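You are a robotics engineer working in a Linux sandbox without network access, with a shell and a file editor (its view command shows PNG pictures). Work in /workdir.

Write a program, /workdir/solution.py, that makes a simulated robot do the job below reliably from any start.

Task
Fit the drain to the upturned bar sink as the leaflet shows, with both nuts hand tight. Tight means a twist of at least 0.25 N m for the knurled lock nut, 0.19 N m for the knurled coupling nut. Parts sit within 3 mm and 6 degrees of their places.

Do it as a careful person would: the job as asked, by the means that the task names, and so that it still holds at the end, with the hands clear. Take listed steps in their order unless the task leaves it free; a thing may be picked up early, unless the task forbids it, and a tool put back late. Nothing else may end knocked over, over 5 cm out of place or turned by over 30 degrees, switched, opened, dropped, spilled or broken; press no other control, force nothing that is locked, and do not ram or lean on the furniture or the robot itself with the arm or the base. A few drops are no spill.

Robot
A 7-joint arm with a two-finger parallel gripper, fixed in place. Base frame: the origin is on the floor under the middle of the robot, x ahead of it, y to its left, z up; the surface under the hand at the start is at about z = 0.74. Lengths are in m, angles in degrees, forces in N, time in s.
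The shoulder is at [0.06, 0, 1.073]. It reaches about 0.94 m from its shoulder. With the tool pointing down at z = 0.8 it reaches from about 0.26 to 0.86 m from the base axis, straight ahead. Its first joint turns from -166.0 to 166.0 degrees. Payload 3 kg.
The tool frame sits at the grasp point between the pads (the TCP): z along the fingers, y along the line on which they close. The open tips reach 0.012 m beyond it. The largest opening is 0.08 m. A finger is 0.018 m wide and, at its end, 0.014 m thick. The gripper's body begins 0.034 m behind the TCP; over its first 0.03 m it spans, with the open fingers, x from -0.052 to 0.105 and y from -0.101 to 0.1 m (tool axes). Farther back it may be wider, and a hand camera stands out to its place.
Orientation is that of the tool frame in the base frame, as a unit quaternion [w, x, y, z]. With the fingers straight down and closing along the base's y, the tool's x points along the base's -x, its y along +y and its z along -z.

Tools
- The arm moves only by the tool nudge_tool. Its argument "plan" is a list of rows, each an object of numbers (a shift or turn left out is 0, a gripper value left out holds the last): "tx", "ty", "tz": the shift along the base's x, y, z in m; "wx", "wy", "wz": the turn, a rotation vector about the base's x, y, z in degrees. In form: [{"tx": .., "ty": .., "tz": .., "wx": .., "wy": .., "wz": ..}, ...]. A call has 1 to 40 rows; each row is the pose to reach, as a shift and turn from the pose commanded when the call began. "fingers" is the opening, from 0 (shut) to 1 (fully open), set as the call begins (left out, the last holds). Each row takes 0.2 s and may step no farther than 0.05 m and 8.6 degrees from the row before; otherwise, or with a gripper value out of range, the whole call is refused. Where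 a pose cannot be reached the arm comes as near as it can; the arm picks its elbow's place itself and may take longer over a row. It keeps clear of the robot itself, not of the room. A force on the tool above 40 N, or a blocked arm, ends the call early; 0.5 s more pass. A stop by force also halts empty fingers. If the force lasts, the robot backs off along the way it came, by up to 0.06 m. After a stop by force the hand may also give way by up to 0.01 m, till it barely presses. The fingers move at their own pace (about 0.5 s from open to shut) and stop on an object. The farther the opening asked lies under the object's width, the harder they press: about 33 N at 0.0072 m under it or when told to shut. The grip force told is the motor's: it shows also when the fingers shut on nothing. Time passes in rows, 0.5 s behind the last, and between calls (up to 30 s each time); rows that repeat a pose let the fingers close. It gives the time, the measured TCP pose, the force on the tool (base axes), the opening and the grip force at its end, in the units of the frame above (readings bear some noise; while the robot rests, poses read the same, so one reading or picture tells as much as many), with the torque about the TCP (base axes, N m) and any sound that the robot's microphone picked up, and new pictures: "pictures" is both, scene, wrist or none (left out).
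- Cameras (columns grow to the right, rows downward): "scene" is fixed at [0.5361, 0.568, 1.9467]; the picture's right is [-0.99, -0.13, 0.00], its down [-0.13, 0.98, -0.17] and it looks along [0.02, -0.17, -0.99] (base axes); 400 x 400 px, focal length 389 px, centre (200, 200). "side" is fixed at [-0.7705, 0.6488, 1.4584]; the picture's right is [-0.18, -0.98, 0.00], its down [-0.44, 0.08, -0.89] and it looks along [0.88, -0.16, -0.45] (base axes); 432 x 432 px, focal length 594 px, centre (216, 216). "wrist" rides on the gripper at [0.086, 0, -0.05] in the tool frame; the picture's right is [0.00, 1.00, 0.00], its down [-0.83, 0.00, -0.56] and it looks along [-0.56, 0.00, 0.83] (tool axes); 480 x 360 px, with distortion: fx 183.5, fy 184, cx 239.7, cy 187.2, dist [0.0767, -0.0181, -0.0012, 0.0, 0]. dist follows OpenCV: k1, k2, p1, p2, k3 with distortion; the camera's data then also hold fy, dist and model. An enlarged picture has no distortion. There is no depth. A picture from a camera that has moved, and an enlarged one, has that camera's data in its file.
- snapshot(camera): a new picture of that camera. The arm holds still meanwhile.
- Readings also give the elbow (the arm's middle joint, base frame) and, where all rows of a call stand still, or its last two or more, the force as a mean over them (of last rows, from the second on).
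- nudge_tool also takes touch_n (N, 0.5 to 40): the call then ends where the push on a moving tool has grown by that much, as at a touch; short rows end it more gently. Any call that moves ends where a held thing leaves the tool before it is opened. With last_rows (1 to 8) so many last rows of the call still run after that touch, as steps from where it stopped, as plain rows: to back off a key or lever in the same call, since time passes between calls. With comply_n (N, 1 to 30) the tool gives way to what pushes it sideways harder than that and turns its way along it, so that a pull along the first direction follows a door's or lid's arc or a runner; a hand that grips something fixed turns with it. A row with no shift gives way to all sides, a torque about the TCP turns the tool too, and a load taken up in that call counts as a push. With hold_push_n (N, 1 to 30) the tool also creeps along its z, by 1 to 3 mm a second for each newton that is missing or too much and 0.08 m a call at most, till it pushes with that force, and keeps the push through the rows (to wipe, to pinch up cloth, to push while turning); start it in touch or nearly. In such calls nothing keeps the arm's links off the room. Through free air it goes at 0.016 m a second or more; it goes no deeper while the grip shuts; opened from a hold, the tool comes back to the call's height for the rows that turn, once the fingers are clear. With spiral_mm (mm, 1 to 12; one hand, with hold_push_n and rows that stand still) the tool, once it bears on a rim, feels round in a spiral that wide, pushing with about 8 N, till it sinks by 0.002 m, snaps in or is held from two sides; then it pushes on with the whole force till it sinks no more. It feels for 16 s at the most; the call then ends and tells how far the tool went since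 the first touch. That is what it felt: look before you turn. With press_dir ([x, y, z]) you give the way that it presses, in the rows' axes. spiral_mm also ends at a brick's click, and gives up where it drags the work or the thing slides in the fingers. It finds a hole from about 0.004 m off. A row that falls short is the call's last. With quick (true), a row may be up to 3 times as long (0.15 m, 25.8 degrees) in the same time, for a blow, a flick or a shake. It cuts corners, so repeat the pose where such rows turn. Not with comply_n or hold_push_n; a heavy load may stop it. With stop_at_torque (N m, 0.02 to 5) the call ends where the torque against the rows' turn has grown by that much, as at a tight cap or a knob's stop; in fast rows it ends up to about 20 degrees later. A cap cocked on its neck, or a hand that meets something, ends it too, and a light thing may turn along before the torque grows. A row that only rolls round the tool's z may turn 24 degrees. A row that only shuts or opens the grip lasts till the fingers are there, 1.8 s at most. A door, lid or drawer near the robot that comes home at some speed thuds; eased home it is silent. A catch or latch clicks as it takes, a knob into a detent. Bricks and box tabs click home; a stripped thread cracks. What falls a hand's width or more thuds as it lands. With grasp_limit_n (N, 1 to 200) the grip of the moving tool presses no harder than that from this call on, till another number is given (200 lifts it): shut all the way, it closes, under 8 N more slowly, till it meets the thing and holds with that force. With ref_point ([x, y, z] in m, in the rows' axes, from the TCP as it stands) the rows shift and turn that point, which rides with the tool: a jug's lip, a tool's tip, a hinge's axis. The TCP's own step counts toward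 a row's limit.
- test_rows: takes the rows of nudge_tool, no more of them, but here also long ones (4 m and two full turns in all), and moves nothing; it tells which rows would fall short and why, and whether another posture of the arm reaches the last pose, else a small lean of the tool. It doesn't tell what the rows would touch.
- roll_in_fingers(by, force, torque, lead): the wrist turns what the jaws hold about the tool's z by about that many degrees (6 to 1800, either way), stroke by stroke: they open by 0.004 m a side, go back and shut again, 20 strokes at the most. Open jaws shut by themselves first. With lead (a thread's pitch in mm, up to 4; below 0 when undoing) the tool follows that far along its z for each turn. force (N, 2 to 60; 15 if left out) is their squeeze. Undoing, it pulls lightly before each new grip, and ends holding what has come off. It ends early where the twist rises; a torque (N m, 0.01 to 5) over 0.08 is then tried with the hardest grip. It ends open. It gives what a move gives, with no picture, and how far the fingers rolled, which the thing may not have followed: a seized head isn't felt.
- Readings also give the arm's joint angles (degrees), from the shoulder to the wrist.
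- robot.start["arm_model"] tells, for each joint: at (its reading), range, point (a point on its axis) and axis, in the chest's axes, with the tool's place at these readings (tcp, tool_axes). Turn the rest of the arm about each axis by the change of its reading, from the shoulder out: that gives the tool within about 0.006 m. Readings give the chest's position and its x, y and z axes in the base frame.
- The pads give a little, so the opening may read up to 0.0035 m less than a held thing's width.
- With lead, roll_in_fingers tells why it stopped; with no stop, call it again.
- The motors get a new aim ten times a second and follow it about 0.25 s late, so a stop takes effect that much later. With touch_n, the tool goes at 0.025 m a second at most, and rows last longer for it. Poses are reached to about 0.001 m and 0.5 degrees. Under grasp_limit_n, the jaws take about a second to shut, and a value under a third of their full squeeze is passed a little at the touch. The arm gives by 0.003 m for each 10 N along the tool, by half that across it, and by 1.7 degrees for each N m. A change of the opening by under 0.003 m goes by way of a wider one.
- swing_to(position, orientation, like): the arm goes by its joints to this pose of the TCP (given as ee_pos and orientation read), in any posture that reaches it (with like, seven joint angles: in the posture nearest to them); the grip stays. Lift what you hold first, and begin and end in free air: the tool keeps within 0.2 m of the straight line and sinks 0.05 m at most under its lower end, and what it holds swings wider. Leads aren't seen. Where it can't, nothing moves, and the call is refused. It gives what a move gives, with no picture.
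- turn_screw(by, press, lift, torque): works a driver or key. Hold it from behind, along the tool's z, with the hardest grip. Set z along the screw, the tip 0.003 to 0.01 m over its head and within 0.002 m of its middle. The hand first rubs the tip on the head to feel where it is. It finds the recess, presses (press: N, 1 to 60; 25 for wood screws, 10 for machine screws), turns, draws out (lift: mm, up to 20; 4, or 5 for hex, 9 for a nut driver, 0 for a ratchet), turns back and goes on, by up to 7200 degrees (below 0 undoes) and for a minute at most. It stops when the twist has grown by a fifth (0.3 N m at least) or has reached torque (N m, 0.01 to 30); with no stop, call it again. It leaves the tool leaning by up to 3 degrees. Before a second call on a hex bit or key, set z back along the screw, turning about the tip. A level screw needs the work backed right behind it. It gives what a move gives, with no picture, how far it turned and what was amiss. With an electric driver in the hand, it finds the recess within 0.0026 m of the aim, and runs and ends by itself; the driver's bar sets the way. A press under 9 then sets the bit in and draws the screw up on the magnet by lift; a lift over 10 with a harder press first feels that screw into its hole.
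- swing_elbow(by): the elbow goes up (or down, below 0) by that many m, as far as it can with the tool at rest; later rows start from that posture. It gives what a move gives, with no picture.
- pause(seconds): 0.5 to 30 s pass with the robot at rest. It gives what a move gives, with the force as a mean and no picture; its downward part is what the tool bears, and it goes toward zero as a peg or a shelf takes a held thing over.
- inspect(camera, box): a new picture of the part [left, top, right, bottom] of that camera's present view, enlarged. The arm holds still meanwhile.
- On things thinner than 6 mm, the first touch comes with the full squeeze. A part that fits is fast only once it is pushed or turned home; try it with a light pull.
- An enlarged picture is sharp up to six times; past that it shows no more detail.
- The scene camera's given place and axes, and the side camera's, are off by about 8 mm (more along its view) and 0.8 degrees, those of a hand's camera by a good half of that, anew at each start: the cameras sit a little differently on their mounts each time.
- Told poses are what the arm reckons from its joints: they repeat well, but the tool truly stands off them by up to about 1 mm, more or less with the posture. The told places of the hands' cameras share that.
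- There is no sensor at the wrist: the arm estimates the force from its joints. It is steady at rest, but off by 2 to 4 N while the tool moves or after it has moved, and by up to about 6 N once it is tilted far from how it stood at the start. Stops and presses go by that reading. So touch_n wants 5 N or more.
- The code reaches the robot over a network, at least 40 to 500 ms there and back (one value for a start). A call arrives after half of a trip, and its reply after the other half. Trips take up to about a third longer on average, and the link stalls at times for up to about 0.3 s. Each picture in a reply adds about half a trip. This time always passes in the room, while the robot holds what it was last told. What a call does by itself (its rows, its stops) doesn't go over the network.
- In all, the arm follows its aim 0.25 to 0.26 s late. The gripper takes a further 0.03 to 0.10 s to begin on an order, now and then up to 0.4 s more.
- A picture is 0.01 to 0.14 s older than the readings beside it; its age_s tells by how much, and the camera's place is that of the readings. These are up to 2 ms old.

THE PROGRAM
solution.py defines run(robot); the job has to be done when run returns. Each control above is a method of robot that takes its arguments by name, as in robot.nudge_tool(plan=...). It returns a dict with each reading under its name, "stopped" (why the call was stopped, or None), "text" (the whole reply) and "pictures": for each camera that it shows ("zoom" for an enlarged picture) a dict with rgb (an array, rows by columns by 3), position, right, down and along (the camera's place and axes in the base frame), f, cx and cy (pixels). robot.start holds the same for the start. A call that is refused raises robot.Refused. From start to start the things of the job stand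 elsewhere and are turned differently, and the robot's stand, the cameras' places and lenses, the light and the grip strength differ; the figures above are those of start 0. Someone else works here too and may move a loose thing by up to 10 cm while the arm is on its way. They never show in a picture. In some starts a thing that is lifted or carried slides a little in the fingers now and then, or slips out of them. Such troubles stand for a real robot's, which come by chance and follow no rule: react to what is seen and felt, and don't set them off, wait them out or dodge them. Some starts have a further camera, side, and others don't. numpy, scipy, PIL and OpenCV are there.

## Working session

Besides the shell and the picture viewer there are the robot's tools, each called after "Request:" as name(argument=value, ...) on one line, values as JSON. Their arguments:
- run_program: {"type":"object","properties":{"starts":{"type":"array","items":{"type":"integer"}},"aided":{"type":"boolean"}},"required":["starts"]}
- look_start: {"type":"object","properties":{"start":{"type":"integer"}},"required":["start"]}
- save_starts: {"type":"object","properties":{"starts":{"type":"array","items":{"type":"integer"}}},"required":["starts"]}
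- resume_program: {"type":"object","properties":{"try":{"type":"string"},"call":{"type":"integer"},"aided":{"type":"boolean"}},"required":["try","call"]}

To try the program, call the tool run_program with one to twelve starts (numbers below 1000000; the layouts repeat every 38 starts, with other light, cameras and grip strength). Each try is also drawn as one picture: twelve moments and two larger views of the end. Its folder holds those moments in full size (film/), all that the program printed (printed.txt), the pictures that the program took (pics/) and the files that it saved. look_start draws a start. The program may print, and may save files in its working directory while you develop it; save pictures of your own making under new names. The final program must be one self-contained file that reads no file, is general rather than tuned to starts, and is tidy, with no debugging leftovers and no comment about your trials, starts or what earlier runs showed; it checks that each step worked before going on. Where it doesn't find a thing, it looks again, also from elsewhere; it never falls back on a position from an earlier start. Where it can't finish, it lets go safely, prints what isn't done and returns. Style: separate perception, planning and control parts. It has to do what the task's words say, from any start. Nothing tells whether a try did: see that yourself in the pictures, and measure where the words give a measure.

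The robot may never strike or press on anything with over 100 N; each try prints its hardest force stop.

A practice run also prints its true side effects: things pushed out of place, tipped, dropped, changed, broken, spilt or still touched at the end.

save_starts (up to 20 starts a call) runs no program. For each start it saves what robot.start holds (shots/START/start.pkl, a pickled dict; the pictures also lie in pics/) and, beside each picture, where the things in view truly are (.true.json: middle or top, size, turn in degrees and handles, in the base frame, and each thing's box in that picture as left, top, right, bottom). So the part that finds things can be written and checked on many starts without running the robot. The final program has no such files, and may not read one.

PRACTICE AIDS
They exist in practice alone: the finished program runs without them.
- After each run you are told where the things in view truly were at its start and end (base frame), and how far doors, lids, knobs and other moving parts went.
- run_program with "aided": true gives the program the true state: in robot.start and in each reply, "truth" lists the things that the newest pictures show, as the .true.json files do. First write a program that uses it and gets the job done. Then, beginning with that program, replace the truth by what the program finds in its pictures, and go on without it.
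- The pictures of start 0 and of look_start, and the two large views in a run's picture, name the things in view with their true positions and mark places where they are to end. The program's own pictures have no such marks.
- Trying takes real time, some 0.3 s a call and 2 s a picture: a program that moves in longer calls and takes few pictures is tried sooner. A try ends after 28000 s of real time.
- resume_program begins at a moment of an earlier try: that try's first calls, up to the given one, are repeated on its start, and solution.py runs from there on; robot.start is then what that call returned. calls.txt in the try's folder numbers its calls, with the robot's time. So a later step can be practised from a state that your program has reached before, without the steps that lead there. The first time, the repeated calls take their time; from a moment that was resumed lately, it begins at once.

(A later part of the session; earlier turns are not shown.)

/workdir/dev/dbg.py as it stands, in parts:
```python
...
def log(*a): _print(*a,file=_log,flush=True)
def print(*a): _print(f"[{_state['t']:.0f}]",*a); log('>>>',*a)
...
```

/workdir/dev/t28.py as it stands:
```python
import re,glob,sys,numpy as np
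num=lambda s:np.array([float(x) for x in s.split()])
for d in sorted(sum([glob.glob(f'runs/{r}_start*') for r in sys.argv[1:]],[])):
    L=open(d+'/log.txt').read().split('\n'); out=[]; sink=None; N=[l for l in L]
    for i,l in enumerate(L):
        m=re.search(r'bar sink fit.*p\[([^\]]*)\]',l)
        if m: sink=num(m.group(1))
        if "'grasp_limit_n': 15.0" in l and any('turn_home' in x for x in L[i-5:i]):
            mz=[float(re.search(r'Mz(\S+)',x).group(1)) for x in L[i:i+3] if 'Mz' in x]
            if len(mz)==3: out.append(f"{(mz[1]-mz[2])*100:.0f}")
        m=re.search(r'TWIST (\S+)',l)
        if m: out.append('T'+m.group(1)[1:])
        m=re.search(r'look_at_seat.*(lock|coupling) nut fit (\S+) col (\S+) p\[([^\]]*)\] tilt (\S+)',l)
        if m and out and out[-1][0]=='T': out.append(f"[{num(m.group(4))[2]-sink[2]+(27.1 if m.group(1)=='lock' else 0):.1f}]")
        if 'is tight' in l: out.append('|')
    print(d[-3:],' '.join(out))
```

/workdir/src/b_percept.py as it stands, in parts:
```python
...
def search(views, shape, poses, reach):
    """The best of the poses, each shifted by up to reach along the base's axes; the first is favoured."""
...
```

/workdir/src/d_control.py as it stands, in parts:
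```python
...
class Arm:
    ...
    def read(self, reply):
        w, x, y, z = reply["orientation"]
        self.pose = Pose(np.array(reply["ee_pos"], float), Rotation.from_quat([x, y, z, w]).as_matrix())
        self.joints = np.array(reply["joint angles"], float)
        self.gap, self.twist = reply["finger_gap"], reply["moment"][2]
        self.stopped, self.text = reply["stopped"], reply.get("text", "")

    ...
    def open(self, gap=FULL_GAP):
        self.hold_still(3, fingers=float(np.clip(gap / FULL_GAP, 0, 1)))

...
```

```bash
cd /workdir && cat dev/dbg.py; cat dev/lg.sh; cat dev/ed.py
```

```text
# ---- debugging harness (development only) ----
import pickle as _pk, time as _time, traceback as _tb
np.set_printoptions(precision=1,suppress=True,linewidth=200)
_STD=('t','ee_pos','orientation','contact_force','moment','finger_gap','gripper_force','joint angles','elbow','chest position','chest axes',"joints allow a turn about the tool's z of",'mean force','stops so far')
_log=open('log.txt','w'); _T={}; _state=dict(t=0,n=0,fitter=None); _print=print
def log(*a): _print(*a,file=_log,flush=True)
def print(*a): _print(f"[{_state['t']:.0f}]",*a); log('>>>',*a)
def _note(r):
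    for t in r.get('truth',[]) or []: _T[t['name']]=t
_read=Arm.read
def _r(self,reply): _read(self,reply); self.reply=reply; _state['t']=reply['t']
Arm.read=_r
_call=Arm.call
def _traced(self,tool,**a):
    try: _call(self,tool,**a)
    finally:
        r=self.reply
        o={k:(round(v,3) if isinstance(v,float) else v) for k,v in a.items() if k not in('plan','position','orientation','like')}
        log(f"   [{r['t']:.0f}] {tool[:5]} n{len(a.get('plan',[]))} {o or ''} p{np.round(self.pose.p*1000,1)} F{np.array(r['contact_force'])} Mz{r['moment'][2]} g{self.gap*1000:.1f}/{r['gripper_force']} j3 {self.joints[2]:.0f}",' | '.join(x[:90] for x in r['text'].split('\n') if x.split(':')[0] not in _STD))
Arm.call=_traced
def show(view,items,tag=''):
    im=view.rgb[...,::-1].copy()
    for shape,pose in items:
        for p in visible_outline(view,shape,pose,2*MM)[1]: cv2.circle(im,tuple(np.round(p*8).astype(int)),5,(0,255,0),-1,cv2.LINE_AA,3)
    _state['n']+=1; cv2.imwrite(f"d{_state['n']:03d}_{tag}.jpg",im); return _state['n']
def _desc(s):
    t=_T.get(s.shape.name); p=s.pose.p
    e='' if t is None else f" err{(p-t['centre']-(0.079*UP if s.shape is SINK else 0))*1000} ttilt {t.get('tilt')}"
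    return f"{s.shape.name} fit {s.fit:.2f} col {s.colour:.2f} p{p*1000} tilt {angle_between(s.pose.axis,UP):.1f}{e}"
_depth=[0]
def _wrap(name,many):
    f=globals()[name]
    def g(view,*a,**k):
        _depth[0]+=1; t=_time.time()
        try: r=f(view,*a,**k)
        finally: _depth[0]-=1
        if _depth[0]==0:
            L=r if many else [r]; who=_tb.extract_stack()[-2].name; who=_tb.extract_stack()[-3].name if who in('look_at','<genexpr>') else who.strip('<>')
            n=show(view,[(s.shape,s.pose) for s in L],who)
            log(f"  #{n} {who} {_time.time()-t:.1f}s scale {view.scale(L[0].pose.p)*MM if L else 0:.1f}:",('\n      ' if many else '').join(['']+[_desc(s) for s in L]))
        return r
    globals()[name]=g
for _n,_m in (('examine_both_ways',0),('examine',0),('examine_held',0),('spot_sink',0),('examine_sink',0)): _wrap(_n,_m)
def _meth(cls,name,fmt):
    f=getattr(cls,name)
    def g(self,*a,**k):
        t=_time.time(); r=f(self,*a,**k); log(f"  {name} {_time.time()-t:.1f}s",fmt(self,r,*a)); return r
    setattr(cls,name,g)
_meth(Planner,'grasp',lambda s,r,*a:f"polar {s.polar(r.pose)*[1000,1,1000,1,1,1]} open {r.opening*1000:.0f} body {s.clearance([r.pose],BODY_POINTS)*1000:.0f}")
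_meth(Planner,'placing',lambda s,r,*a:f"polar {s.polar(Pose(s.scene.sink.p,r))[3:]}")
_meth(Fitter,'try_twist',lambda s,r,*a:f"TWIST {r:.2f} yaw {[_T[n]['yaw'] for n in (s.part.name,'bar sink') if n in _T]}")
_meth(Fitter,'check_hold',lambda s,r,*a:f"held {s.held.p*1000} {s.held.axis*57.3}")
_meth(Fitter,'lower',lambda s,r,*a:f"{r} foot {s.scene.foot(s.part,s.arm.pose@s.held)*1000:.1f}")
_meth(Fitter,'measure_sink',lambda s,r,*a:f"mount {s.eye.mount.p*1000} {rotvec_of(s.eye.mount.R)} sink {s.scene.sink.p*1000}")
_sp=spot_part
def spot_part(view,*a):
    _depth[0]+=1; t=_time.time()
    try: r=_sp(view,*a)
    finally: _depth[0]-=1
    L=[s for s in r if s.score>LEAST_SCORE]
    if L: log(f"  spot {_time.time()-t:.1f}s sc {view.scale(L[0].pose.p)*MM:.1f}",'; '.join(f"{s.shape.name[-8:]} {s.fit:.2f}/{s.colour:.1f} {s.pose.p*1000} T{angle_between(s.pose.axis,UP):.0f}" for s in L))
    return r
Fitter.look_at.__defaults__=(examine,)
_meth(Planner,'setting_up',lambda s,r,*a:f"polar {s.polar(r)*[1000,1,1000,1,1,1]} tilt {tilt(a[1],r@a[2]):.0f}")
_meth(Planner,'shoving',lambda s,r,*a:f"polar {s.polar(r[1])*[1000,1,1000,1,1,1]} slide {(r[-1].p-r[1].p)*1000}")
_meth(Fitter,'scan',lambda s,r,*a:"SCAN "+'; '.join(f"{p.name[-8:]} {x.score:.2f}" for p,x in s.scene.loose.items()))
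_study=study
def study(views,part,place,reach):
    t=_time.time(); r=_study(views,part,place,reach); n=[show(v,[(part,r.pose)],'study') for v in views]
    _pk.dump(dict(views=[(v.rgb,v.camera.p,v.camera.R,v.focal,v.centre) for v in views],part=part.name,place=place,truth=_T.get(part.name)),open(f'study{n[0]:03d}.pkl','wb'))
    log(f"  #{n} STUDY {_time.time()-t:.1f}s at {place*1000} scale {views[0].scale(place)*MM:.1f}",_desc(r)); return r
_nov=novelties
def novelties(before,now,was,points):
    r=_nov(before,now,was,points); _state['n']+=1
    A,B=[sample(v.rgb,v.project(g)) for v,g in((before,was),(now,points))]
    sh=(before.shows(was.reshape(-1,3))&now.shows(points.reshape(-1,3))).reshape(points.shape[:2])
    _pk.dump(dict(A=sample(before.tone,before.project(was)),B=sample(now.tone,now.project(points)),shown=sh,grain=now.edges()[1],points=points.astype('float32'),truth=_T.get(_state['fitter'].part.name)),open(f"nov{_state['n']:03d}.pkl",'wb'))
    cv2.imwrite(f"d{_state['n']:03d}_nov.jpg",np.hstack([A,B*np.where(sh,1,.5)[...,None]])[...,::-1].astype('uint8'))
    log(f"  #{_state['n']} NOV",'; '.join(f"{a*1000:.0f} {p*1000}" for a,p in sorted(r,key=lambda x:-x[0])[:6])); return r
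_init=Fitter.__init__
def _i(self,robot): _state['fitter']=self; _init(self,robot)
Fitter.__init__=_i
_run=run
def run(robot):
    _note(robot.start)
    for tool in ('snapshot','inspect'):
        def wrapf(f):
            def g(**a):
                r=f(**a); _note(r); return r
            return g
        setattr(robot,tool,wrapf(getattr(robot,tool)))
    t=_time.time()
    try: _run(robot)
    except Exception: log(_tb.format_exc()); raise
    finally: log('real time',_time.time()-t)
#!/bin/bash
# lg.sh run start from to : log lines between robot times
awk -v a=$3 -v b=$4 'match($0,/^   \[[0-9]+\]/){t=substr($0,5,RLENGTH-5)+0} t>=a && t<=b' /workdir/runs/$1_start$2/log.txt | sed -e "s/nudge //; s/; the commanded.*//; s/the force on the tool changed by as much as was asked/TOUCH/; s/'//g; s/grasp_limit_n/N/; s/ j3 -\?[0-9]* *$//" | cut -c1-${5:-170}
def sub(path, old, new, count=1):
    s=open(path).read()
    assert s.count(old)>=1, (path, old[:60])
    open(path,'w').write(s.replace(old,new,count))
def cut(path, start, end, new):
    s=open(path).read()
    a=s.index(start); b=s.index(end,a)
    open(path,'w').write(s[:a]+new+s[b:])
A,P,C,D,J=['/workdir/src/'+n for n in ('a_shapes.py','b_percept.py','c_plan.py','d_control.py','e_job.py')]
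```

```bash
cd /workdir && python3 dev/t28.py 053 054 055; cat > dev/t40.py <<'E'
import re,glob,sys,numpy as np
for d in sorted(sum([glob.glob(f'runs/{r}_start*') for r in sys.argv[1:]],[])):
    L=open(d+'/log.txt').read().split('\n')
    for i,l in enumerate(L):
        m=re.search(r'TWIST (\S+)',l)
        if not m: continue
        B=[x for x in L[i-14:i] if 'Mz' in x]
        mz=np.array([float(re.search(r'Mz(\S+)',x).group(1)) for x in B])
        F=np.array([[float(v) for v in re.search(r'F\[([^\]]*)\]',x).group(1).split()] for x in B])
        P=np.array([[float(v) for v in re.search(r'p\[([^\]]*)\]',x).group(1).split()] for x in B])
        z=mz[-2:].mean()
        print(d[-3:],m.group(1),' '.join(f"{(v-z)*100:3.0f}" for v in mz[:11]),'| F',' '.join(f"{np.linalg.norm((f-F[-1])[:2]):.0f}" for f in F[:11]),'| d',f"{np.linalg.norm((P[10]-P[0])[:2]):.1f}")
E
python3 dev/t40.py 055
```

```text
123 -3 6 1 4 2 1 0 4 T.86 T.79 [0.6] | -2 14 -7 3 -1 6 -1 10 -5 0 -1 1 -2 0 2 0 -3 40 8 T.97 T.85 [0.7] |
124 0 -4 4 -7 -2 -1 -3 24 T.94 T.86 [-0.3] | 1 19 -4 2 10 -2 17 2 -2 9 7 8 -7 3 11 -1 2 5 T.60 T.75 [2.2] |
125 4 -2 15 -8 8 4 -2 34 T.55 T.46 [-0.2] | 10 -8 -4 4 -7 4 2 2 -25 16 1 5 -11 -1 9 3 6 14 31 T.69 T.42 [0.5] |
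126 5 -2 0 -2 1 1 -5 22 T.46 T.47 [1.0] | 10 -14 5 19 -21 25 2 13 -16 17 -4 20 7 18 11 16 -10 T.18 8 T.70 T.82 [0.9] |
127 0 0 6 5 -4 2 -1 T.21 21 T.76 T.82 [1.3] | 9 4 -7 -1 -8 5 6 -7 -4 -10 3 0 2 0 -19 6 -5 23 21 T.69 T.46 [1.3] |
128 -1 4 0 3 0 -13 9 38 T.70 T.66 [0.3] | -4 21 -4 -8 16 -1 -9 -11 -6 -16 -1 5 10 -31 -1 17 3 T.14 -2 T.74 T.57 [0.8] |
129 -3 3 -3 7 7 -9 1 39 T.53 T.48 [0.4] | -5 -6 2 11 2 -4 3 -4 -3 12 -3 -6 12 -9 5 -2 9 31 7 T.52 T.42 [1.8] |
130 3 0 -5 -2 -7 0 -9 2 T.87 T.77 [-0.2] | -8 16 1 17 -8 3 18 -8 -1 21 -3 5 -1 9 1 -2 -16 T.19 36 T.10 T.97 [0.8] |
131 5 -5 8 4 3 -13 4 26 T.85 T.82 [-0.5] | 16 -1 30 4 -2 15 6 4 -4 -5 7 -2 -3 -2 18 -2 4 10 T.97 T.93 [0.9] |
132 2 11 -2 -1 -7 -5 0 28 T.64 T.86 [0.1] | 2 3 5 -2 10 1 9 18 -9 3 -2 -13 -2 -6 -15 -3 2 33 12 T.69 T.75 [2.1] |
133 0 34 -6 7 -5 -22 -28 T.21 16 T.72 T.60 [0.7] | -6 8 -2 -13 39 -17 -22 -13 -4 5 -20 -8 6 37 -1 5 13 39 -13 T.81 T.89 [1.8] |
134 4 -3 -4 -6 7 -20 11 30 T.72 T.81 [-0.6] | -2 -10 -3 7 0 -14 1 8 2 -1 1 20 -6 3 1 2 30 T.04 26 T.98 T.00 [1.1] |
135 -6 -1 3 0 -1 3 5 25 T.71 T.64 [0.5] | 0 -7 -2 -7 12 0 -6 -1 -8 11 0 -12 0 4 -6 -15 T.10 3 T.66 T.46 [1.2] |
136 -5 7 -8 0 8 3 -6 11 T.46 T.57 [-0.3] | 3 -5 10 9 -7 2 -11 7 7 -1 5 8 -14 -8 4 -8 -5 29 T.58 T.60 [1.3] |
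137 0 8 2 6 -11 9 -1 22 T.67 T.65 [0.9] | 16 8 14 -2 -3 -2 10 1 -10 -4 -4 -7 -2 -12 -6 -9 3 -11 8 T.47 T.82 [1.7] |
138 4 8 10 3 0 9 4 10 T.79 T.69 [-0.5] | -1 -8 -2 -2 5 -9 0 -17 13 -13 -1 9 -10 -18 -19 8 38 14 39 T.06 T.03 [1.1] |
139 0 8 -5 5 1 3 -10 8 T.60 T.59 [-0.5] | 12 6 3 -7 -24 -8 -18 -5 -8 7 -1 0 -7 -3 -6 -12 2 3 T.69 T.59 [1.5] |
140 6 -1 -3 6 -4 2 3 42 T.17 T.68 [1.5] | 0 0 -3 -14 1 2 -4 -9 0 -3 -2 -7 -2 4 3 -11 6 21 40 T.16 T.01 [1.7] |
141 21 -3 6 1 2 4 7 39 T.69 T.61 [0.6] | -3 -12 -8 -9 -20 -6 4 13 -14 -13 -14 35 0 7 -22 7 8 5 38 T.85 T.74 [1.2] |
142 -7 4 -1 18 11 -4 2 T.18 -1 T.78 T.65 [-0.3] | -28 9 7 1 10 -13 -24 17 -17 0 17 4 26 8 18 18 1 49 -10 T.84 T.56 [0.7] |
143 5 4 1 4 2 3 0 6 T.53 T.52 [0.5] |
144 -2 -13 -3 -3 -8 -1 6 21 T.97 T.90 [0.5] | 5 -18 -8 8 4 -8 -9 1 -16 17 -15 -6 -1 -9 -14 21 13 9 T.74 T.55 [1.5] |
145 8 13 10 5 -8 6 0 T.20 13 T.97 T.93 [1.6] | 21 -6 -1 8 -7 5 23 8 12 29 -15 -16 27 14 -7 -10 5 10 T.97 T.64 [1.2] |
146 -10 -3 0 4 -15 10 -2 T.06 33 T.70 T.56 [-0.6] | 2 2 -11 -16 3 -5 0 -5 -12 -7 2 4 -7 10 -8 -15 -4 35 T.76 T.71 [0.8] |
147 -5 4 -4 -4 4 0 -2 T.07 -16 T.48 T.42 [0.8] | -3 2 5 -2 -13 6 5 8 9 0 -1 -6 10 9 4 -1 -2 10 T.57 T.54 [1.2] |
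148 2 6 1 8 2 0 -12 T.08 16 T.79 T.61 [-0.7] | 9 -5 4 0 3 11 13 2 26 37 14 15 -3 13 2 -1 10 T0.02 20 T.54 T.62 [1.5] |
149 6 7 0 3 5 9 3 18 T.74 T.63 [-0.0] | 10 6 1 -1 -11 -3 3 -14 4 7 -7 4 -1 -3 -14 5 1 19 15 T.74 T.75 [1.3] |
150 1 6 17 -5 -1 0 -7 30 T.12 T.82 [-0.4] | 1 -5 4 1 3 13 -15 -8 9 7 3 5 4 -6 25 17 -10 -6 18 T.80 T.94 [0.5] |
151 5 14 16 -12 3 -4 -10 22 T.56 T.50 [-0.4] | 3 -8 -19 -13 1 6 1 1 9 4 2 -4 6 18 16 -1 -15 31 39 T.80 T.80 [1.4] |
152 11 1 5 2 10 -2 6 T0.02 1 T.68 T.66 [0.6] | 8 1 0 0 -6 3 21 1 13 -6 -2 -18 5 -3 12 0 1 T.26 -6 T.82 T.85 [0.8] |
153 7 11 2 5 -3 -5 -11 13 T.72 T.70 [0.5] | 6 2 -24 0 21 -16 12 4 -7 -20 14 3 -4 2 -1 -12 9 -5 T.67 T.95 [1.1] |
154 5 5 2 -6 -4 4 4 10 T.67 T.57 [0.1] | -4 3 -7 -3 -10 3 -12 3 15 -4 -1 3 -17 3 0 1 8 17 31 T.03 T.04 [1.8] |
155 9 3 -1 -4 -3 2 0 T.06 2 T.71 T.76 [-0.4] | -5 13 -2 -7 -9 -7 -26 24 -3 4 -2 -2 -7 11 30 4 T0.14 -6 T.79 T.65 [1.3] |
156 5 4 -1 5 -8 0 4 T.20 34 T.97 T.82 [0.1] | -4 -4 6 -1 -3 -2 -5 12 -2 -11 -5 5 8 -5 -2 -6 -15 21 31 T.90 T.96 [2.4] |
157 6 16 5 -5 -5 -5 8 T.05 34 T.52 T.97 [-0.6] | 6 5 3 -14 4 9 2 6 0 6 16 2 8 8 22 12 14 T.00 55 T.55 T.56 [1.9] |
158 14 -7 -9 7 6 5 2 15 T.95 T.78 [-0.6] | 2 2 17 7 -16 -20 7 1 16 22 -5 -18 10 10 5 14 14 25 T.57 T.63 [1.2] |
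147 0.07   8   6   2   8  -2  -6   2   5   6   8   3 | F 1 1 2 1 3 1 2 1 1 1 2 | d 0.1
147 0.48   6  30  26  29   8   6   6  49  65  28  24 | F 1 2 4 4 3 5 4 4 3 4 5 | d 0.4
147 0.42  25  35  33  22  22   9 -10   5  58  28  17 | F 2 2 1 2 2 4 3 5 4 2 2 | d 0.5
147 0.57  24  30  60  40  58  40  30  30  12  42  52 | F 1 2 3 3 3 2 1 3 5 4 4 | d 1.7
147 0.54   2  19  57  38  47  25  35   4 -10  58  34 | F 1 4 2 5 6 3 2 2 3 5 6 | d 2.3
148 0.08  10  -3  12   4 -10   2  -2  -6 -14   8 -10 | F 3 1 1 1 2 0 2 3 0 2 0 | d 0.3
148 0.79   9  29  18  28  -5 -18  80  81  77  76  46 | F 1 2 1 2 2 1 1 3 1 1 2 | d 0.8
148 0.61  26  57  30  24  30  14  -2  12  76  50  49 | F 2 1 2 1 2 1 2 0 1 2 1 | d 0.7
148 -0.02 -38 -18 -20 -22 -34 -30 -20  -8 -14   0   0 | F 2 0 2 1 1 0 1 0 1 1 2 | d 1.7
148 0.54 -20  11   5  29  16   6  34  68  36  42  52 | F 2 3 1 3 1 5 3 2 1 2 2 | d 2.2
148 0.62 -14  16  40  44  27  18  62  68  57  54  36 | F 2 1 2 1 1 3 1 1 2 4 1 | d 2.1
149 0.74  12   6  68  84  70  62  38  30  24  10 -12 | F 3 1 2 2 2 2 2 2 2 2 2 | d 0.3
149 0.63 -19  18  -5  59  73  48  57  40  27  10  -2 | F 1 2 2 2 1 2 1 1 1 0 0 | d 0.2
149 0.74  -5  51  37  39  34   7 102  70  34  36  49 | F 2 5 5 3 0 1 2 3 3 3 2 | d 1.6
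149 0.75  -1  40  20  26   9   5  86  72  52  66  48 | F 0 3 3 2 2 4 3 4 2 4 1 | d 2.0
150 1.12   5  34  26  10  72 120 111 105  86  64  56 | F 3 1 3 4 5 2 2 6 4 3 5 | d 0.6
150 0.82  20  86  59  49  29  10  84  74  68  59  59 | F 2 1 3 1 2 1 3 4 3 3 4 | d 1.1
150 0.80  -4  67  59  40  35  19  50  89  71  72  79 | F 3 2 3 1 2 0 1 3 3 3 3 | d 1.7
150 0.94  -6  97  91  76  60  43   9  37  83  95  72 | F 2 3 5 4 2 2 3 5 5 1 3 | d 3.1
151 0.56   7  30  18  -9  12  -7  22  62  63  42   8 | F 2 4 3 3 2 2 1 3 4 3 1 | d 0.6
151 0.50  17  37  38  14  20  18  -5  42  70  38  39 | F 0 2 2 2 0 1 1 1 2 4 3 | d 0.3
151 0.80  11  51  85  61  75  55  52  36  16  14  81 | F 2 1 3 1 4 3 3 2 5 5 7 | d 2.2
151 0.80  44  70  88  72  74  38  46  50  32  78  72 | F 2 2 4 1 3 4 2 6 3 7 6 | d 2.4
152 -0.02  -1  -3  -5 -18  -9  -4  -7  -9  -1 -13  -2 | F 2 2 2 3 2 2 2 1 2 2 2 | d 0.4
152 0.68 -22  48  74  78  35  52  19  15   3 -17  43 | F 1 2 2 1 1 2 1 1 1 1 1 | d 0.4
152 0.66 -38  15 -32  72  60  64  41  13   9   2   5 | F 2 2 1 3 1 0 2 1 2 2 2 | d 0.4
152 0.26  16  14  21  22  25  31  16  12  13   4  -4 | F 1 1 2 2 3 3 4 3 2 2 1 | d 1.7
152 0.82   4  42  68  70  70  58  50  24  26  89  87 | F 1 3 4 4 4 3 4 2 4 6 5 | d 1.4
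152 0.85   4  63  93  60  77  53  37  41  41  84  32 | F 2 3 2 4 4 3 5 4 5 6 6 | d 2.9
153 0.72 -16  44  16  -8  44  77  65  74  47  37  24 | F 4 2 1 4 3 3 2 2 2 2 1 | d 0.5
153 0.70   1  46  22  10   8  18  82  80  46  48  34 | F 1 2 1 2 2 1 2 2 1 3 3 | d 1.6
153 0.67  12   7  29  68  43  50  26  44  64  70  62 | F 2 2 3 2 4 1 5 2 3 3 4 | d 2.2
153 0.95   4 103 111  66  52  33   5  70  39  52  57 | F 3 3 2 3 4 4 6 5 4 2 3 | d 2.3
154 0.67  -8   4  64  79  58  42  35  28  18   5  10 | F 2 3 1 1 1 3 3 2 3 3 0 | d 0.4
154 0.57   9   4   7  40  54  62  55  39  21  19  -8 | F 1 4 3 3 2 2 2 3 2 2 2 | d 0.4
154 1.03  12  35  94 124  89  90  57  56  30  11  73 | F 1 3 2 4 4 1 2 4 3 1 5 | d 1.3
154 1.04  25  52 118 104  88  64  29  38   5  13  92 | F 0 2 2 5 2 4 3 5 1 3 4 | d 2.2
155 0.06   1 -10   4   2   2   2  -6  10   4  -4   1 | F 1 2 1 2 1 3 4 2 0 3 1 | d 0.3
155 0.71  13  69  46  58  40  37   6  -3  70  74  64 | F 3 3 1 0 3 3 2 2 3 2 3 | d 0.2
155 0.76  -3  77  60  71  36  57  27  14  46  80  65 | F 3 2 3 1 2 3 2 1 2 1 2 | d 0.2
155 -0.14 -46 -50 -24 -45 -18 -27 -48 -10 -16 -18 -16 | F 4 4 3 4 2 2 4 2 3 1 2 | d 1.3
155 0.79  10  18  18  35  35  33  37  32  37 104  97 | F 1 1 3 3 3 5 4 3 2 4 2 | d 1.8
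155 0.65  -5   6  61  42  39  35  30  26  17  58  76 | F 3 3 1 3 1 2 1 5 1 3 2 | d 1.5
156 0.20  15  12   9   4   9  20  21  19  11  12  -5 | F 2 3 3 1 1 1 4 5 5 4 2 | d 0.6
156 0.97 -24  10  10  62 101  90  98  68  54  32   6 | F 1 3 3 3 2 3 3 2 1 0 1 | d 0.6
156 0.82   8  40  28  16  50  82  80  84  50  46  26 | F 3 3 1 1 1 2 2 3 4 1 2 | d 0.8
156 0.90  -2  87  44  41  52  15   5  -9  52 120  64 | F 1 2 2 1 4 5 3 3 6 6 5 | d 1.5
156 0.96 -12  98  64  62  48  58  68  20  24 107  84 | F 2 1 5 2 3 3 1 1 5 3 2 | d 2.3
157 0.05   5 -15  -9   2  -2  -2  -9  -4   7   7   2 | F 3 1 2 2 3 3 2 2 1 2 2 | d 0.1
157 0.52   6  60  48  40  36  24  13   4 -22  48  48 | F 1 2 2 1 2 2 3 2 1 2 2 | d 0.7
157 0.97  12  38 104 100  86  58  40  44  44  52  50 | F 5 5 6 8 7 9 8 8 10 10 7 | d 3.3
157 0.00 -18 -26 -12  -1  -5 -26 -36 -22 -27   1   1 | F 2 1 1 2 3 1 2 3 3 3 4 | d 2.0
157 0.55 -11  58  55  20  13  -1   9  51  44  39  32 | F 1 3 5 6 3 1 4 5 3 1 3 | d 2.2
157 0.56   7  45  16  26  45  26   0  43  68  44  56 | F 1 1 4 4 1 1 3 5 3 2 2 | d 2.1
158 0.95   6  48  32  18   2  20  78  94 102  88  76 | F 2 1 1 1 0 1 3 2 2 3 3 | d 0.5
158 0.78  18  74  57  46  46  32   8  26 100  60  58 | F 1 2 1 2 3 3 3 3 2 1 2 | d 0.2
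158 0.57 -57  11  50  36  50  28  36  18   5  24  72 | F 2 3 5 4 4 4 4 2 2 5 3 | d 2.3
158 0.63 -58  -5  43  62  24  54  22  26  -5  39  74 | F 3 3 5 2 1 3 2 2 2 3 1 | d 1.8
```

```bash
cd /workdir && cat src/a_shapes.py
```

```text
"""Fits the drain to the upturned bar sink, in the order of the leaflet.

The parts of this file: shapes, perception, planning, control, and the job itself.
Lengths are in m and angles in degrees, unless a name or a comment says otherwise.
"""
import contextlib
import copy
import functools
import itertools
from dataclasses import dataclass

import cv2
import numpy as np
from scipy.optimize import least_squares
from scipy.spatial.transform import Rotation

MM = 0.001
UP = np.array([0.0, 0.0, 1.0])
TABLE_Z = 0.74


class Failure(Exception):
    """A step did not work."""


class NoWay(Failure):
    """No pose or path was found; nothing has moved."""


class Slip(Failure):
    """The part has left the fingers."""


def unit(v):
    v = np.asarray(v, float)
    return v / (np.linalg.norm(v, axis=-1, keepdims=True) + 1e-12)


def turn(rotvec):
    """The matrix of a rotation vector in degrees."""
    return Rotation.from_rotvec(np.asarray(rotvec, float), degrees=True).as_matrix()


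def rotvec_of(matrix):
    return Rotation.from_matrix(matrix).as_rotvec(degrees=True)


def turn_onto(a, b):
    """The shortest turn that takes direction a to direction b."""
    axis = np.cross(a, b)
    if np.linalg.norm(axis) < 1e-9:
        axis = np.cross(a, [1.0, 0.0, 0.0] if abs(a[0]) < 0.9 else [0.0, 1.0, 0.0])
    return turn(unit(axis) * angle_between(a, b))


def angle_between(a, b):
    return float(np.degrees(np.arccos(np.clip(unit(a) @ unit(b), -1, 1))))


def heading(yaw):
    return np.array([np.cos(np.radians(yaw)), np.sin(np.radians(yaw)), 0.0])


def azimuth(v):
    return float(np.degrees(np.arctan2(v[1], v[0])))


def wrap(angle):
    return (angle + 180.0) % 360.0 - 180.0


def flat(v):
    return np.array([v[0], v[1], 0.0])


def apart(a, b):
    """The distance between two points as seen from above."""
    return float(np.hypot(a[0] - b[0], a[1] - b[1]))


@dataclass
class Pose:
    """A frame: its origin, and its axes as the columns of a matrix."""
    p: np.ndarray
    R: np.ndarray

    @property
    def axis(self):
        return self.R[:, 2]

    def to_world(self, points):
        return np.asarray(points) @ self.R.T + self.p

    def to_local(self, points):
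        return (np.asarray(points) - self.p) @ self.R

    def __matmul__(self, other):
        return Pose(self.to_world(other.p), self.R @ other.R)

    def inverse(self):
        return Pose(-self.R.T @ self.p, self.R.T)

    def shifted(self, by):
        return Pose(self.p + by, self.R)

    def turned(self, rotation, about):
        return Pose(about + rotation @ (self.p - about), rotation @ self.R)


def outside(*beyond):
    """The distance from a solid, given how far beyond each of its faces the points lie."""
    beyond = np.array(beyond)
    return np.linalg.norm(beyond.clip(0), axis=0) + np.minimum(beyond.max(axis=0), 0)


def lattice(reach, step):
    axes = [np.arange(-round(r / step), round(r / step) + 1) * step for r in reach]
    return np.stack(np.meshgrid(*axes), axis=-1).reshape(-1, 3)


def upright(point):
    return Pose(np.array(point, float), np.eye(3))


# ======================================================================================
# Shapes
# ======================================================================================

class Lathe:
    """A round thing. Its frame sits in its middle, with z along its axis.

    section: the corners of its cross-section as (radius, height over its foot) in mm.
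    rims: those corners that show as edges. walls: (radius, from, to) of long outer walls.
    tint: its colour, as the logarithms of red to green, green to blue and green to the surroundings.
    """
    CELL = 0.25 * MM

    def __init__(self, name, tint, section, rims, walls=()):
        self.name, self.tint = name, np.array(tint)
        section = np.array(section, float) * MM
        self.radius, self.height = section.max(axis=0)
        self.bore = section[:, 0].min()
        self.section = section - [0, self.height / 2]
        self.rims = np.array(rims, float) * MM - [0, self.height / 2]
        self.walls = [np.array(w) * MM - [0, self.height / 2, self.height / 2] for w in walls]
        self.solid = np.zeros((int(self.height / self.CELL) + 2, int(self.radius / self.CELL) + 2), np.uint8)
        cv2.fillPoly(self.solid, [np.round(section / self.CELL).astype(np.int32)], 1)
        self.solid = cv2.erode(self.solid, np.ones((3, 3), np.uint8), borderValue=0)

    def outline(self, eye, step):
        """Points on the edges and their directions, for an eye in the thing's own frame."""
        points, tangents = [], []
        for r, z in self.rims:
            a = np.linspace(0, 2 * np.pi, max(12, int(2 * np.pi * r / step)), endpoint=False)
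            points.append(np.c_[r * np.cos(a), r * np.sin(a), np.full(len(a), z)])
            tangents.append(np.c_[-np.sin(a), np.cos(a), 0 * a])
        for r, low, high in self.walls:
            spread = np.degrees(np.arccos(min(1.0, r / (np.hypot(*eye[:2]) + 1e-9))))
            for side in (-spread, spread) if spread > 20 else ():
                z = np.arange(low, high, 1.6 * step)
                points.append(r * heading(azimuth(eye) + side) + z[:, None] * UP)
                tangents.append(np.tile(UP, (len(z), 1)))
        return np.vstack(points), np.vstack(tangents)

    def swatch(self, eye):
        """Points on the faces that the eye (own frame) sees, and the tint that they have."""
        middles = [a + share * (b - a) for a, b in zip(self.section, np.roll(self.section, -1, axis=0))
                   for share in (0.35, 0.65) if np.linalg.norm(b - a) > 2.5 * MM]
        points = np.array([r * heading(a) + z * UP for r, z in middles for a in range(0, 360, 15)])
        return points[~self.hides(points, eye)], self.tint

    def hides(self, points, eye):
        """Which of the points (own frame) the thing hides from the eye."""
        way = unit(eye - points)
        size = np.hypot(self.radius, self.height / 2)
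        nearest = -(points * way).sum(axis=1, keepdims=True)
        along = nearest + np.arange(-size, size, 0.7 * MM)
        q = points[:, None] + along[..., None] * way[:, None]
        row = np.round((q[..., 2] + self.height / 2) / self.CELL).astype(int)
        col = np.round(np.hypot(q[..., 0], q[..., 1]) / self.CELL).astype(int)
        inside = self.solid[row.clip(0, self.solid.shape[0] - 1), col.clip(0, self.solid.shape[1] - 1)]
        return ((inside > 0) & (along > 0.5 * MM)).any(axis=1)

    def extent(self, cosine):
        """How far it reaches from its middle in a direction that makes that cosine with its axis."""
        return float((self.section @ [np.sqrt(max(0.0, 1 - cosine ** 2)), cosine]).max())

    def depth(self, axis):
        """How far its lowest point lies under its middle when its axis points that way."""
        return self.extent(-axis[2])

    def frame(self, margin=0.0):
        """Points round the thing, that far outside it."""
        return np.array([(self.radius + margin) * heading(a) + side * (self.height + margin) / 2 * UP
                         for a in range(0, 360, 20) for side in (-1, 1)])

    def distance(self, points):
        radius = self.walls[0][0] if self.walls else self.radius
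        return outside(np.hypot(points[:, 0], points[:, 1]) - radius, np.abs(points[:, 2]) - self.height / 2)


class Tube(Lathe):
    """A chrome tube. Its wall mirrors what is round it, so it is told by its dark mouth where that shows."""
    MOUTH_TINT = np.array([0.1, 0.13, -0.93])

    def swatch(self, eye):
        end = np.sign(eye[2]) * self.height / 2 * UP
        if angle_between(eye - end, end) > 60:
            return super().swatch(eye)
        points = [end + share * self.bore * heading(a) for share in (0.35, 0.7) for a in range(0, 360, 30)]
        return np.array(points), self.MOUTH_TINT


class Block:
    """A box between two corners."""

    def __init__(self, low, high):
        self.low, self.high = np.minimum(low, high), np.maximum(low, high)

    def hides(self, points, eye):
        way = eye - points + 1e-12
        a, b = (self.low - points) / way, (self.high - points) / way
        enter, leave = np.minimum(a, b).max(axis=1), np.maximum(a, b).min(axis=1)
        return (enter < leave) & (leave > 0) & (enter < 1)

    def distance(self, points):
        return outside(*np.maximum(self.low - points, points - self.high).T)

    def surface(self, step):
        axes = [np.linspace(a, b, int(np.ceil((b - a) / step)) + 1) for a, b in zip(self.low, self.high)]
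        grid = np.stack(np.meshgrid(*axes), axis=-1).reshape(-1, 3)
        return grid[((grid == self.low) | (grid == self.high)).any(axis=1)]


def ring(name, tint, inner, outer, height):
    corners = [(inner, 0), (outer, 0), (outer, height), (inner, height)]
    return Lathe(name, tint, corners, corners)


GASKET = ring("rubber gasket", (0.04, 0.03, -0.72), 23.8, 29, 3.5)
FIBRE_RING = ring("fibre friction ring", (0.59, 0.13, -0.3), 23.8, 29, 1.9)
PRESSURE_RING = Lathe("pressure ring", (0.05, 0.06, 0.04),
                      [(23.8, 0), (29, 0), (29, 9), (24.8, 9), (23.8, 8)],
                      [(23.8, 0), (29, 0), (29, 9), (24.8, 9), (23.8, 8)])
LOCK_NUT = Lathe("knurled lock nut", (0.22, 0.52, -0.18),
                 [(23.6, 0), (28.5, 0), (28.5, 12.2), (28, 13), (23.6, 13)],
                 [(23.6, 0.4), (28.4, 0), (28.1, 13), (23.6, 13)])
WASHER = Lathe("flanged washer", (0.04, 0.08, 0.12),
               [(11.4, 0), (13.6, 0), (14.4, 1), (14.4, 8), (18, 8), (18, 9.8), (13.8, 9.8), (13.8, 16.5),
                (12.8, 18), (11.4, 18)],
               [(11.4, 0), (13.6, 0), (18, 8), (18, 9.6), (12.8, 18), (11.4, 18)])
TAILPIECE = Tube("chrome tailpiece", (0.12, 0.14, -0.2),
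                 [(14.4, 0), (17.8, 0), (17.8, 1.5), (15.9, 1.5), (15.9, 90), (14.4, 90)],
                 [(14.4, 0), (17.8, 0), (17.8, 1.5), (15.9, 90), (14.4, 90)], walls=[(15.9, 5, 87)])
COUPLING_NUT = Lathe("knurled coupling nut", (0.04, 0.07, 0.2),
                     [(19.5, 0), (24.2, 0), (24.2, 15), (23.7, 16), (16.65, 16), (16.65, 13), (19.5, 13)],
                     [(19.5, 0), (24.0, 0), (23.8, 16), (16.65, 16), (16.65, 13)])
HOLDER = ring("wooden holder", (0.15, 0.23, 0.12), 15.5, 25, 6)
RAILS_HEIGHT = 8 * MM
RAILS = Block([-14 * MM, -38 * MM, 0], [14 * MM, 38 * MM, RAILS_HEIGHT])
THIN_RINGS = (GASKET, FIBRE_RING)
WIDE_RINGS = (GASKET, FIBRE_RING, PRESSURE_RING, LOCK_NUT)
PARTS = (GASKET, FIBRE_RING, PRESSURE_RING, LOCK_NUT, WASHER, TAILPIECE, COUPLING_NUT)
PITCH = 2.2 * MM


def top_side(part, pose):
    """The direction in which the part's top lies. The wide rings are the same from both sides."""
    return -pose.axis if part in WIDE_RINGS and pose.axis[2] < 0 else pose.axis


def tilt(part, pose):
    return angle_between(top_side(part, pose), UP)


def has_toppled(part, pose):
    return tilt(part, pose) > 40


def lies_on_its_side(part, pose):
    return 40 < tilt(part, pose) < 140


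class Handling:
    """How a part is held and where it goes, in mm and N.

    width: what the fingers close on. toe: the height of the fingertips over the part's foot.
    entry: the top of what it has to pass; seat: where its foot comes to rest; both over the spud's mouth.
    """

    def __init__(self, force, width, toe, entry, seat):
        self.force = force
        self.width, self.toe, self.entry, self.seat = np.array([width, toe, entry, seat]) * MM


HANDLING = {GASKET: Handling(15, 5.2, -1.0, 0, -48),
            FIBRE_RING: Handling(8, 58, -4.5, 0, -44.5),
            PRESSURE_RING: Handling(25, 58, 1.5, 0, -42.6),
            LOCK_NUT: Handling(25, 57, 2.5, 0, -27),
            WASHER: Handling(15, 27.6, 11.5, 0, -8),
            TAILPIECE: Handling(25, 31.8, 56, 10, 1.9),
            COUPLING_NUT: Handling(20, 48.4, 3, 92, 0)}
TIGHT_SEAT = {LOCK_NUT: -33.6 * MM, COUPLING_NUT: -8 * MM}
TIGHT_TWIST = {LOCK_NUT: 0.25, COUPLING_NUT: 0.19}
LONGEST_STROKE = {LOCK_NUT: 145, COUPLING_NUT: 70}
TRIAL_STROKE = 40


class Sink:
    """The upturned sink. Its frame sits in the mouth of the spud; the label lies toward -y."""
    name = "bar sink"
    SPUD_HEIGHT = 48 * MM
    SHOULDER = -24 * MM
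    HEIGHT = 158 * MM
    BOARD_THICKNESS = 9 * MM
    USUAL_Z = TABLE_Z + BOARD_THICKNESS + HEIGHT
    SPUD = Lathe("spud", (0.1, 0.1, 0),
                 [(15, 0), (22.7, 0), (22.7, 21.5), (18, 26), (18, 34), (18.7, 35), (18.7, 46.5), (17.6, 48), (16, 48),
                  (15, 47)],
                 [(15, 47)])
    SPUD_MIDDLE = np.array([0, 0, -SPUD_HEIGHT / 2])
    BOWL = Block(np.array([-100, -100, -158]) * MM, np.array([100, 100, -50]) * MM)
    PATCHES = np.array([(42, 82, -55, 55, -47.4), (-82, -42, -55, 55, -47.4), (-35, 35, -75, -55, -47.7)]) * MM

    def frame(self, half):
        """Points round the spud and the bottom, out to half on each side."""
        return np.array([(x, y, -self.SPUD_HEIGHT) for x in (-half, half) for y in (-half, half)] + [(0, 0, 0.02)])

    def outline(self, eye, step):
        points, tangents = self.SPUD.outline(eye - self.SPUD_MIDDLE, step / 3)
        points, tangents = [points + self.SPUD_MIDDLE], [tangents]
        for left, right, near, far, z in self.PATCHES:
            corners = np.array([(left, near, z), (right, near, z), (right, far, z), (left, far, z)])
            for a, b in zip(corners, np.roll(corners, -1, axis=0)):
                length = np.linalg.norm(b - a)
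                along = np.arange(2 * MM, length - MM, 1.5 * step)
                points.append(a + along[:, None] * unit(b - a))
                tangents.append(np.tile(unit(b - a), (len(along), 1)))
        return np.vstack(points), np.vstack(tangents)

    def hides(self, points, eye):
        return self.SPUD.hides(points - self.SPUD_MIDDLE, eye - self.SPUD_MIDDLE) | self.BOWL.hides(points, eye)


SINK = Sink()
TIP = 12 * MM
FULL_GAP = 0.08


def finger_blocks(gap):
    """The two fingers in the tool frame."""
    blocks = []
    for side in (-1, 1):
        for x, inner, outer, low, high in ((9.5, -1.5, 14, -11, 12), (10.5, 5, 21, -22, -11), (11, 10, 27, -36, -22)):
            blocks.append(Block([-x * MM, side * (gap / 2 + inner * MM), low * MM],
                                [x * MM, side * (gap / 2 + outer * MM), high * MM]))
    return blocks


PALM = Block(np.array([-20, -102, -100]) * MM, np.array([20, 102, -34]) * MM)
BODY_BLOCKS = (PALM,
               Block(np.array([-53, -30, -100]) * MM, np.array([-28, 30, -58]) * MM),
               Block(np.array([68, -16, -80]) * MM, np.array([106, 16, -38]) * MM),
               Block(np.array([20, -7, -102]) * MM, np.array([75, 7, -65]) * MM),
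               Block(np.array([-46, -46, -260]) * MM, np.array([46, 46, -100]) * MM))
```

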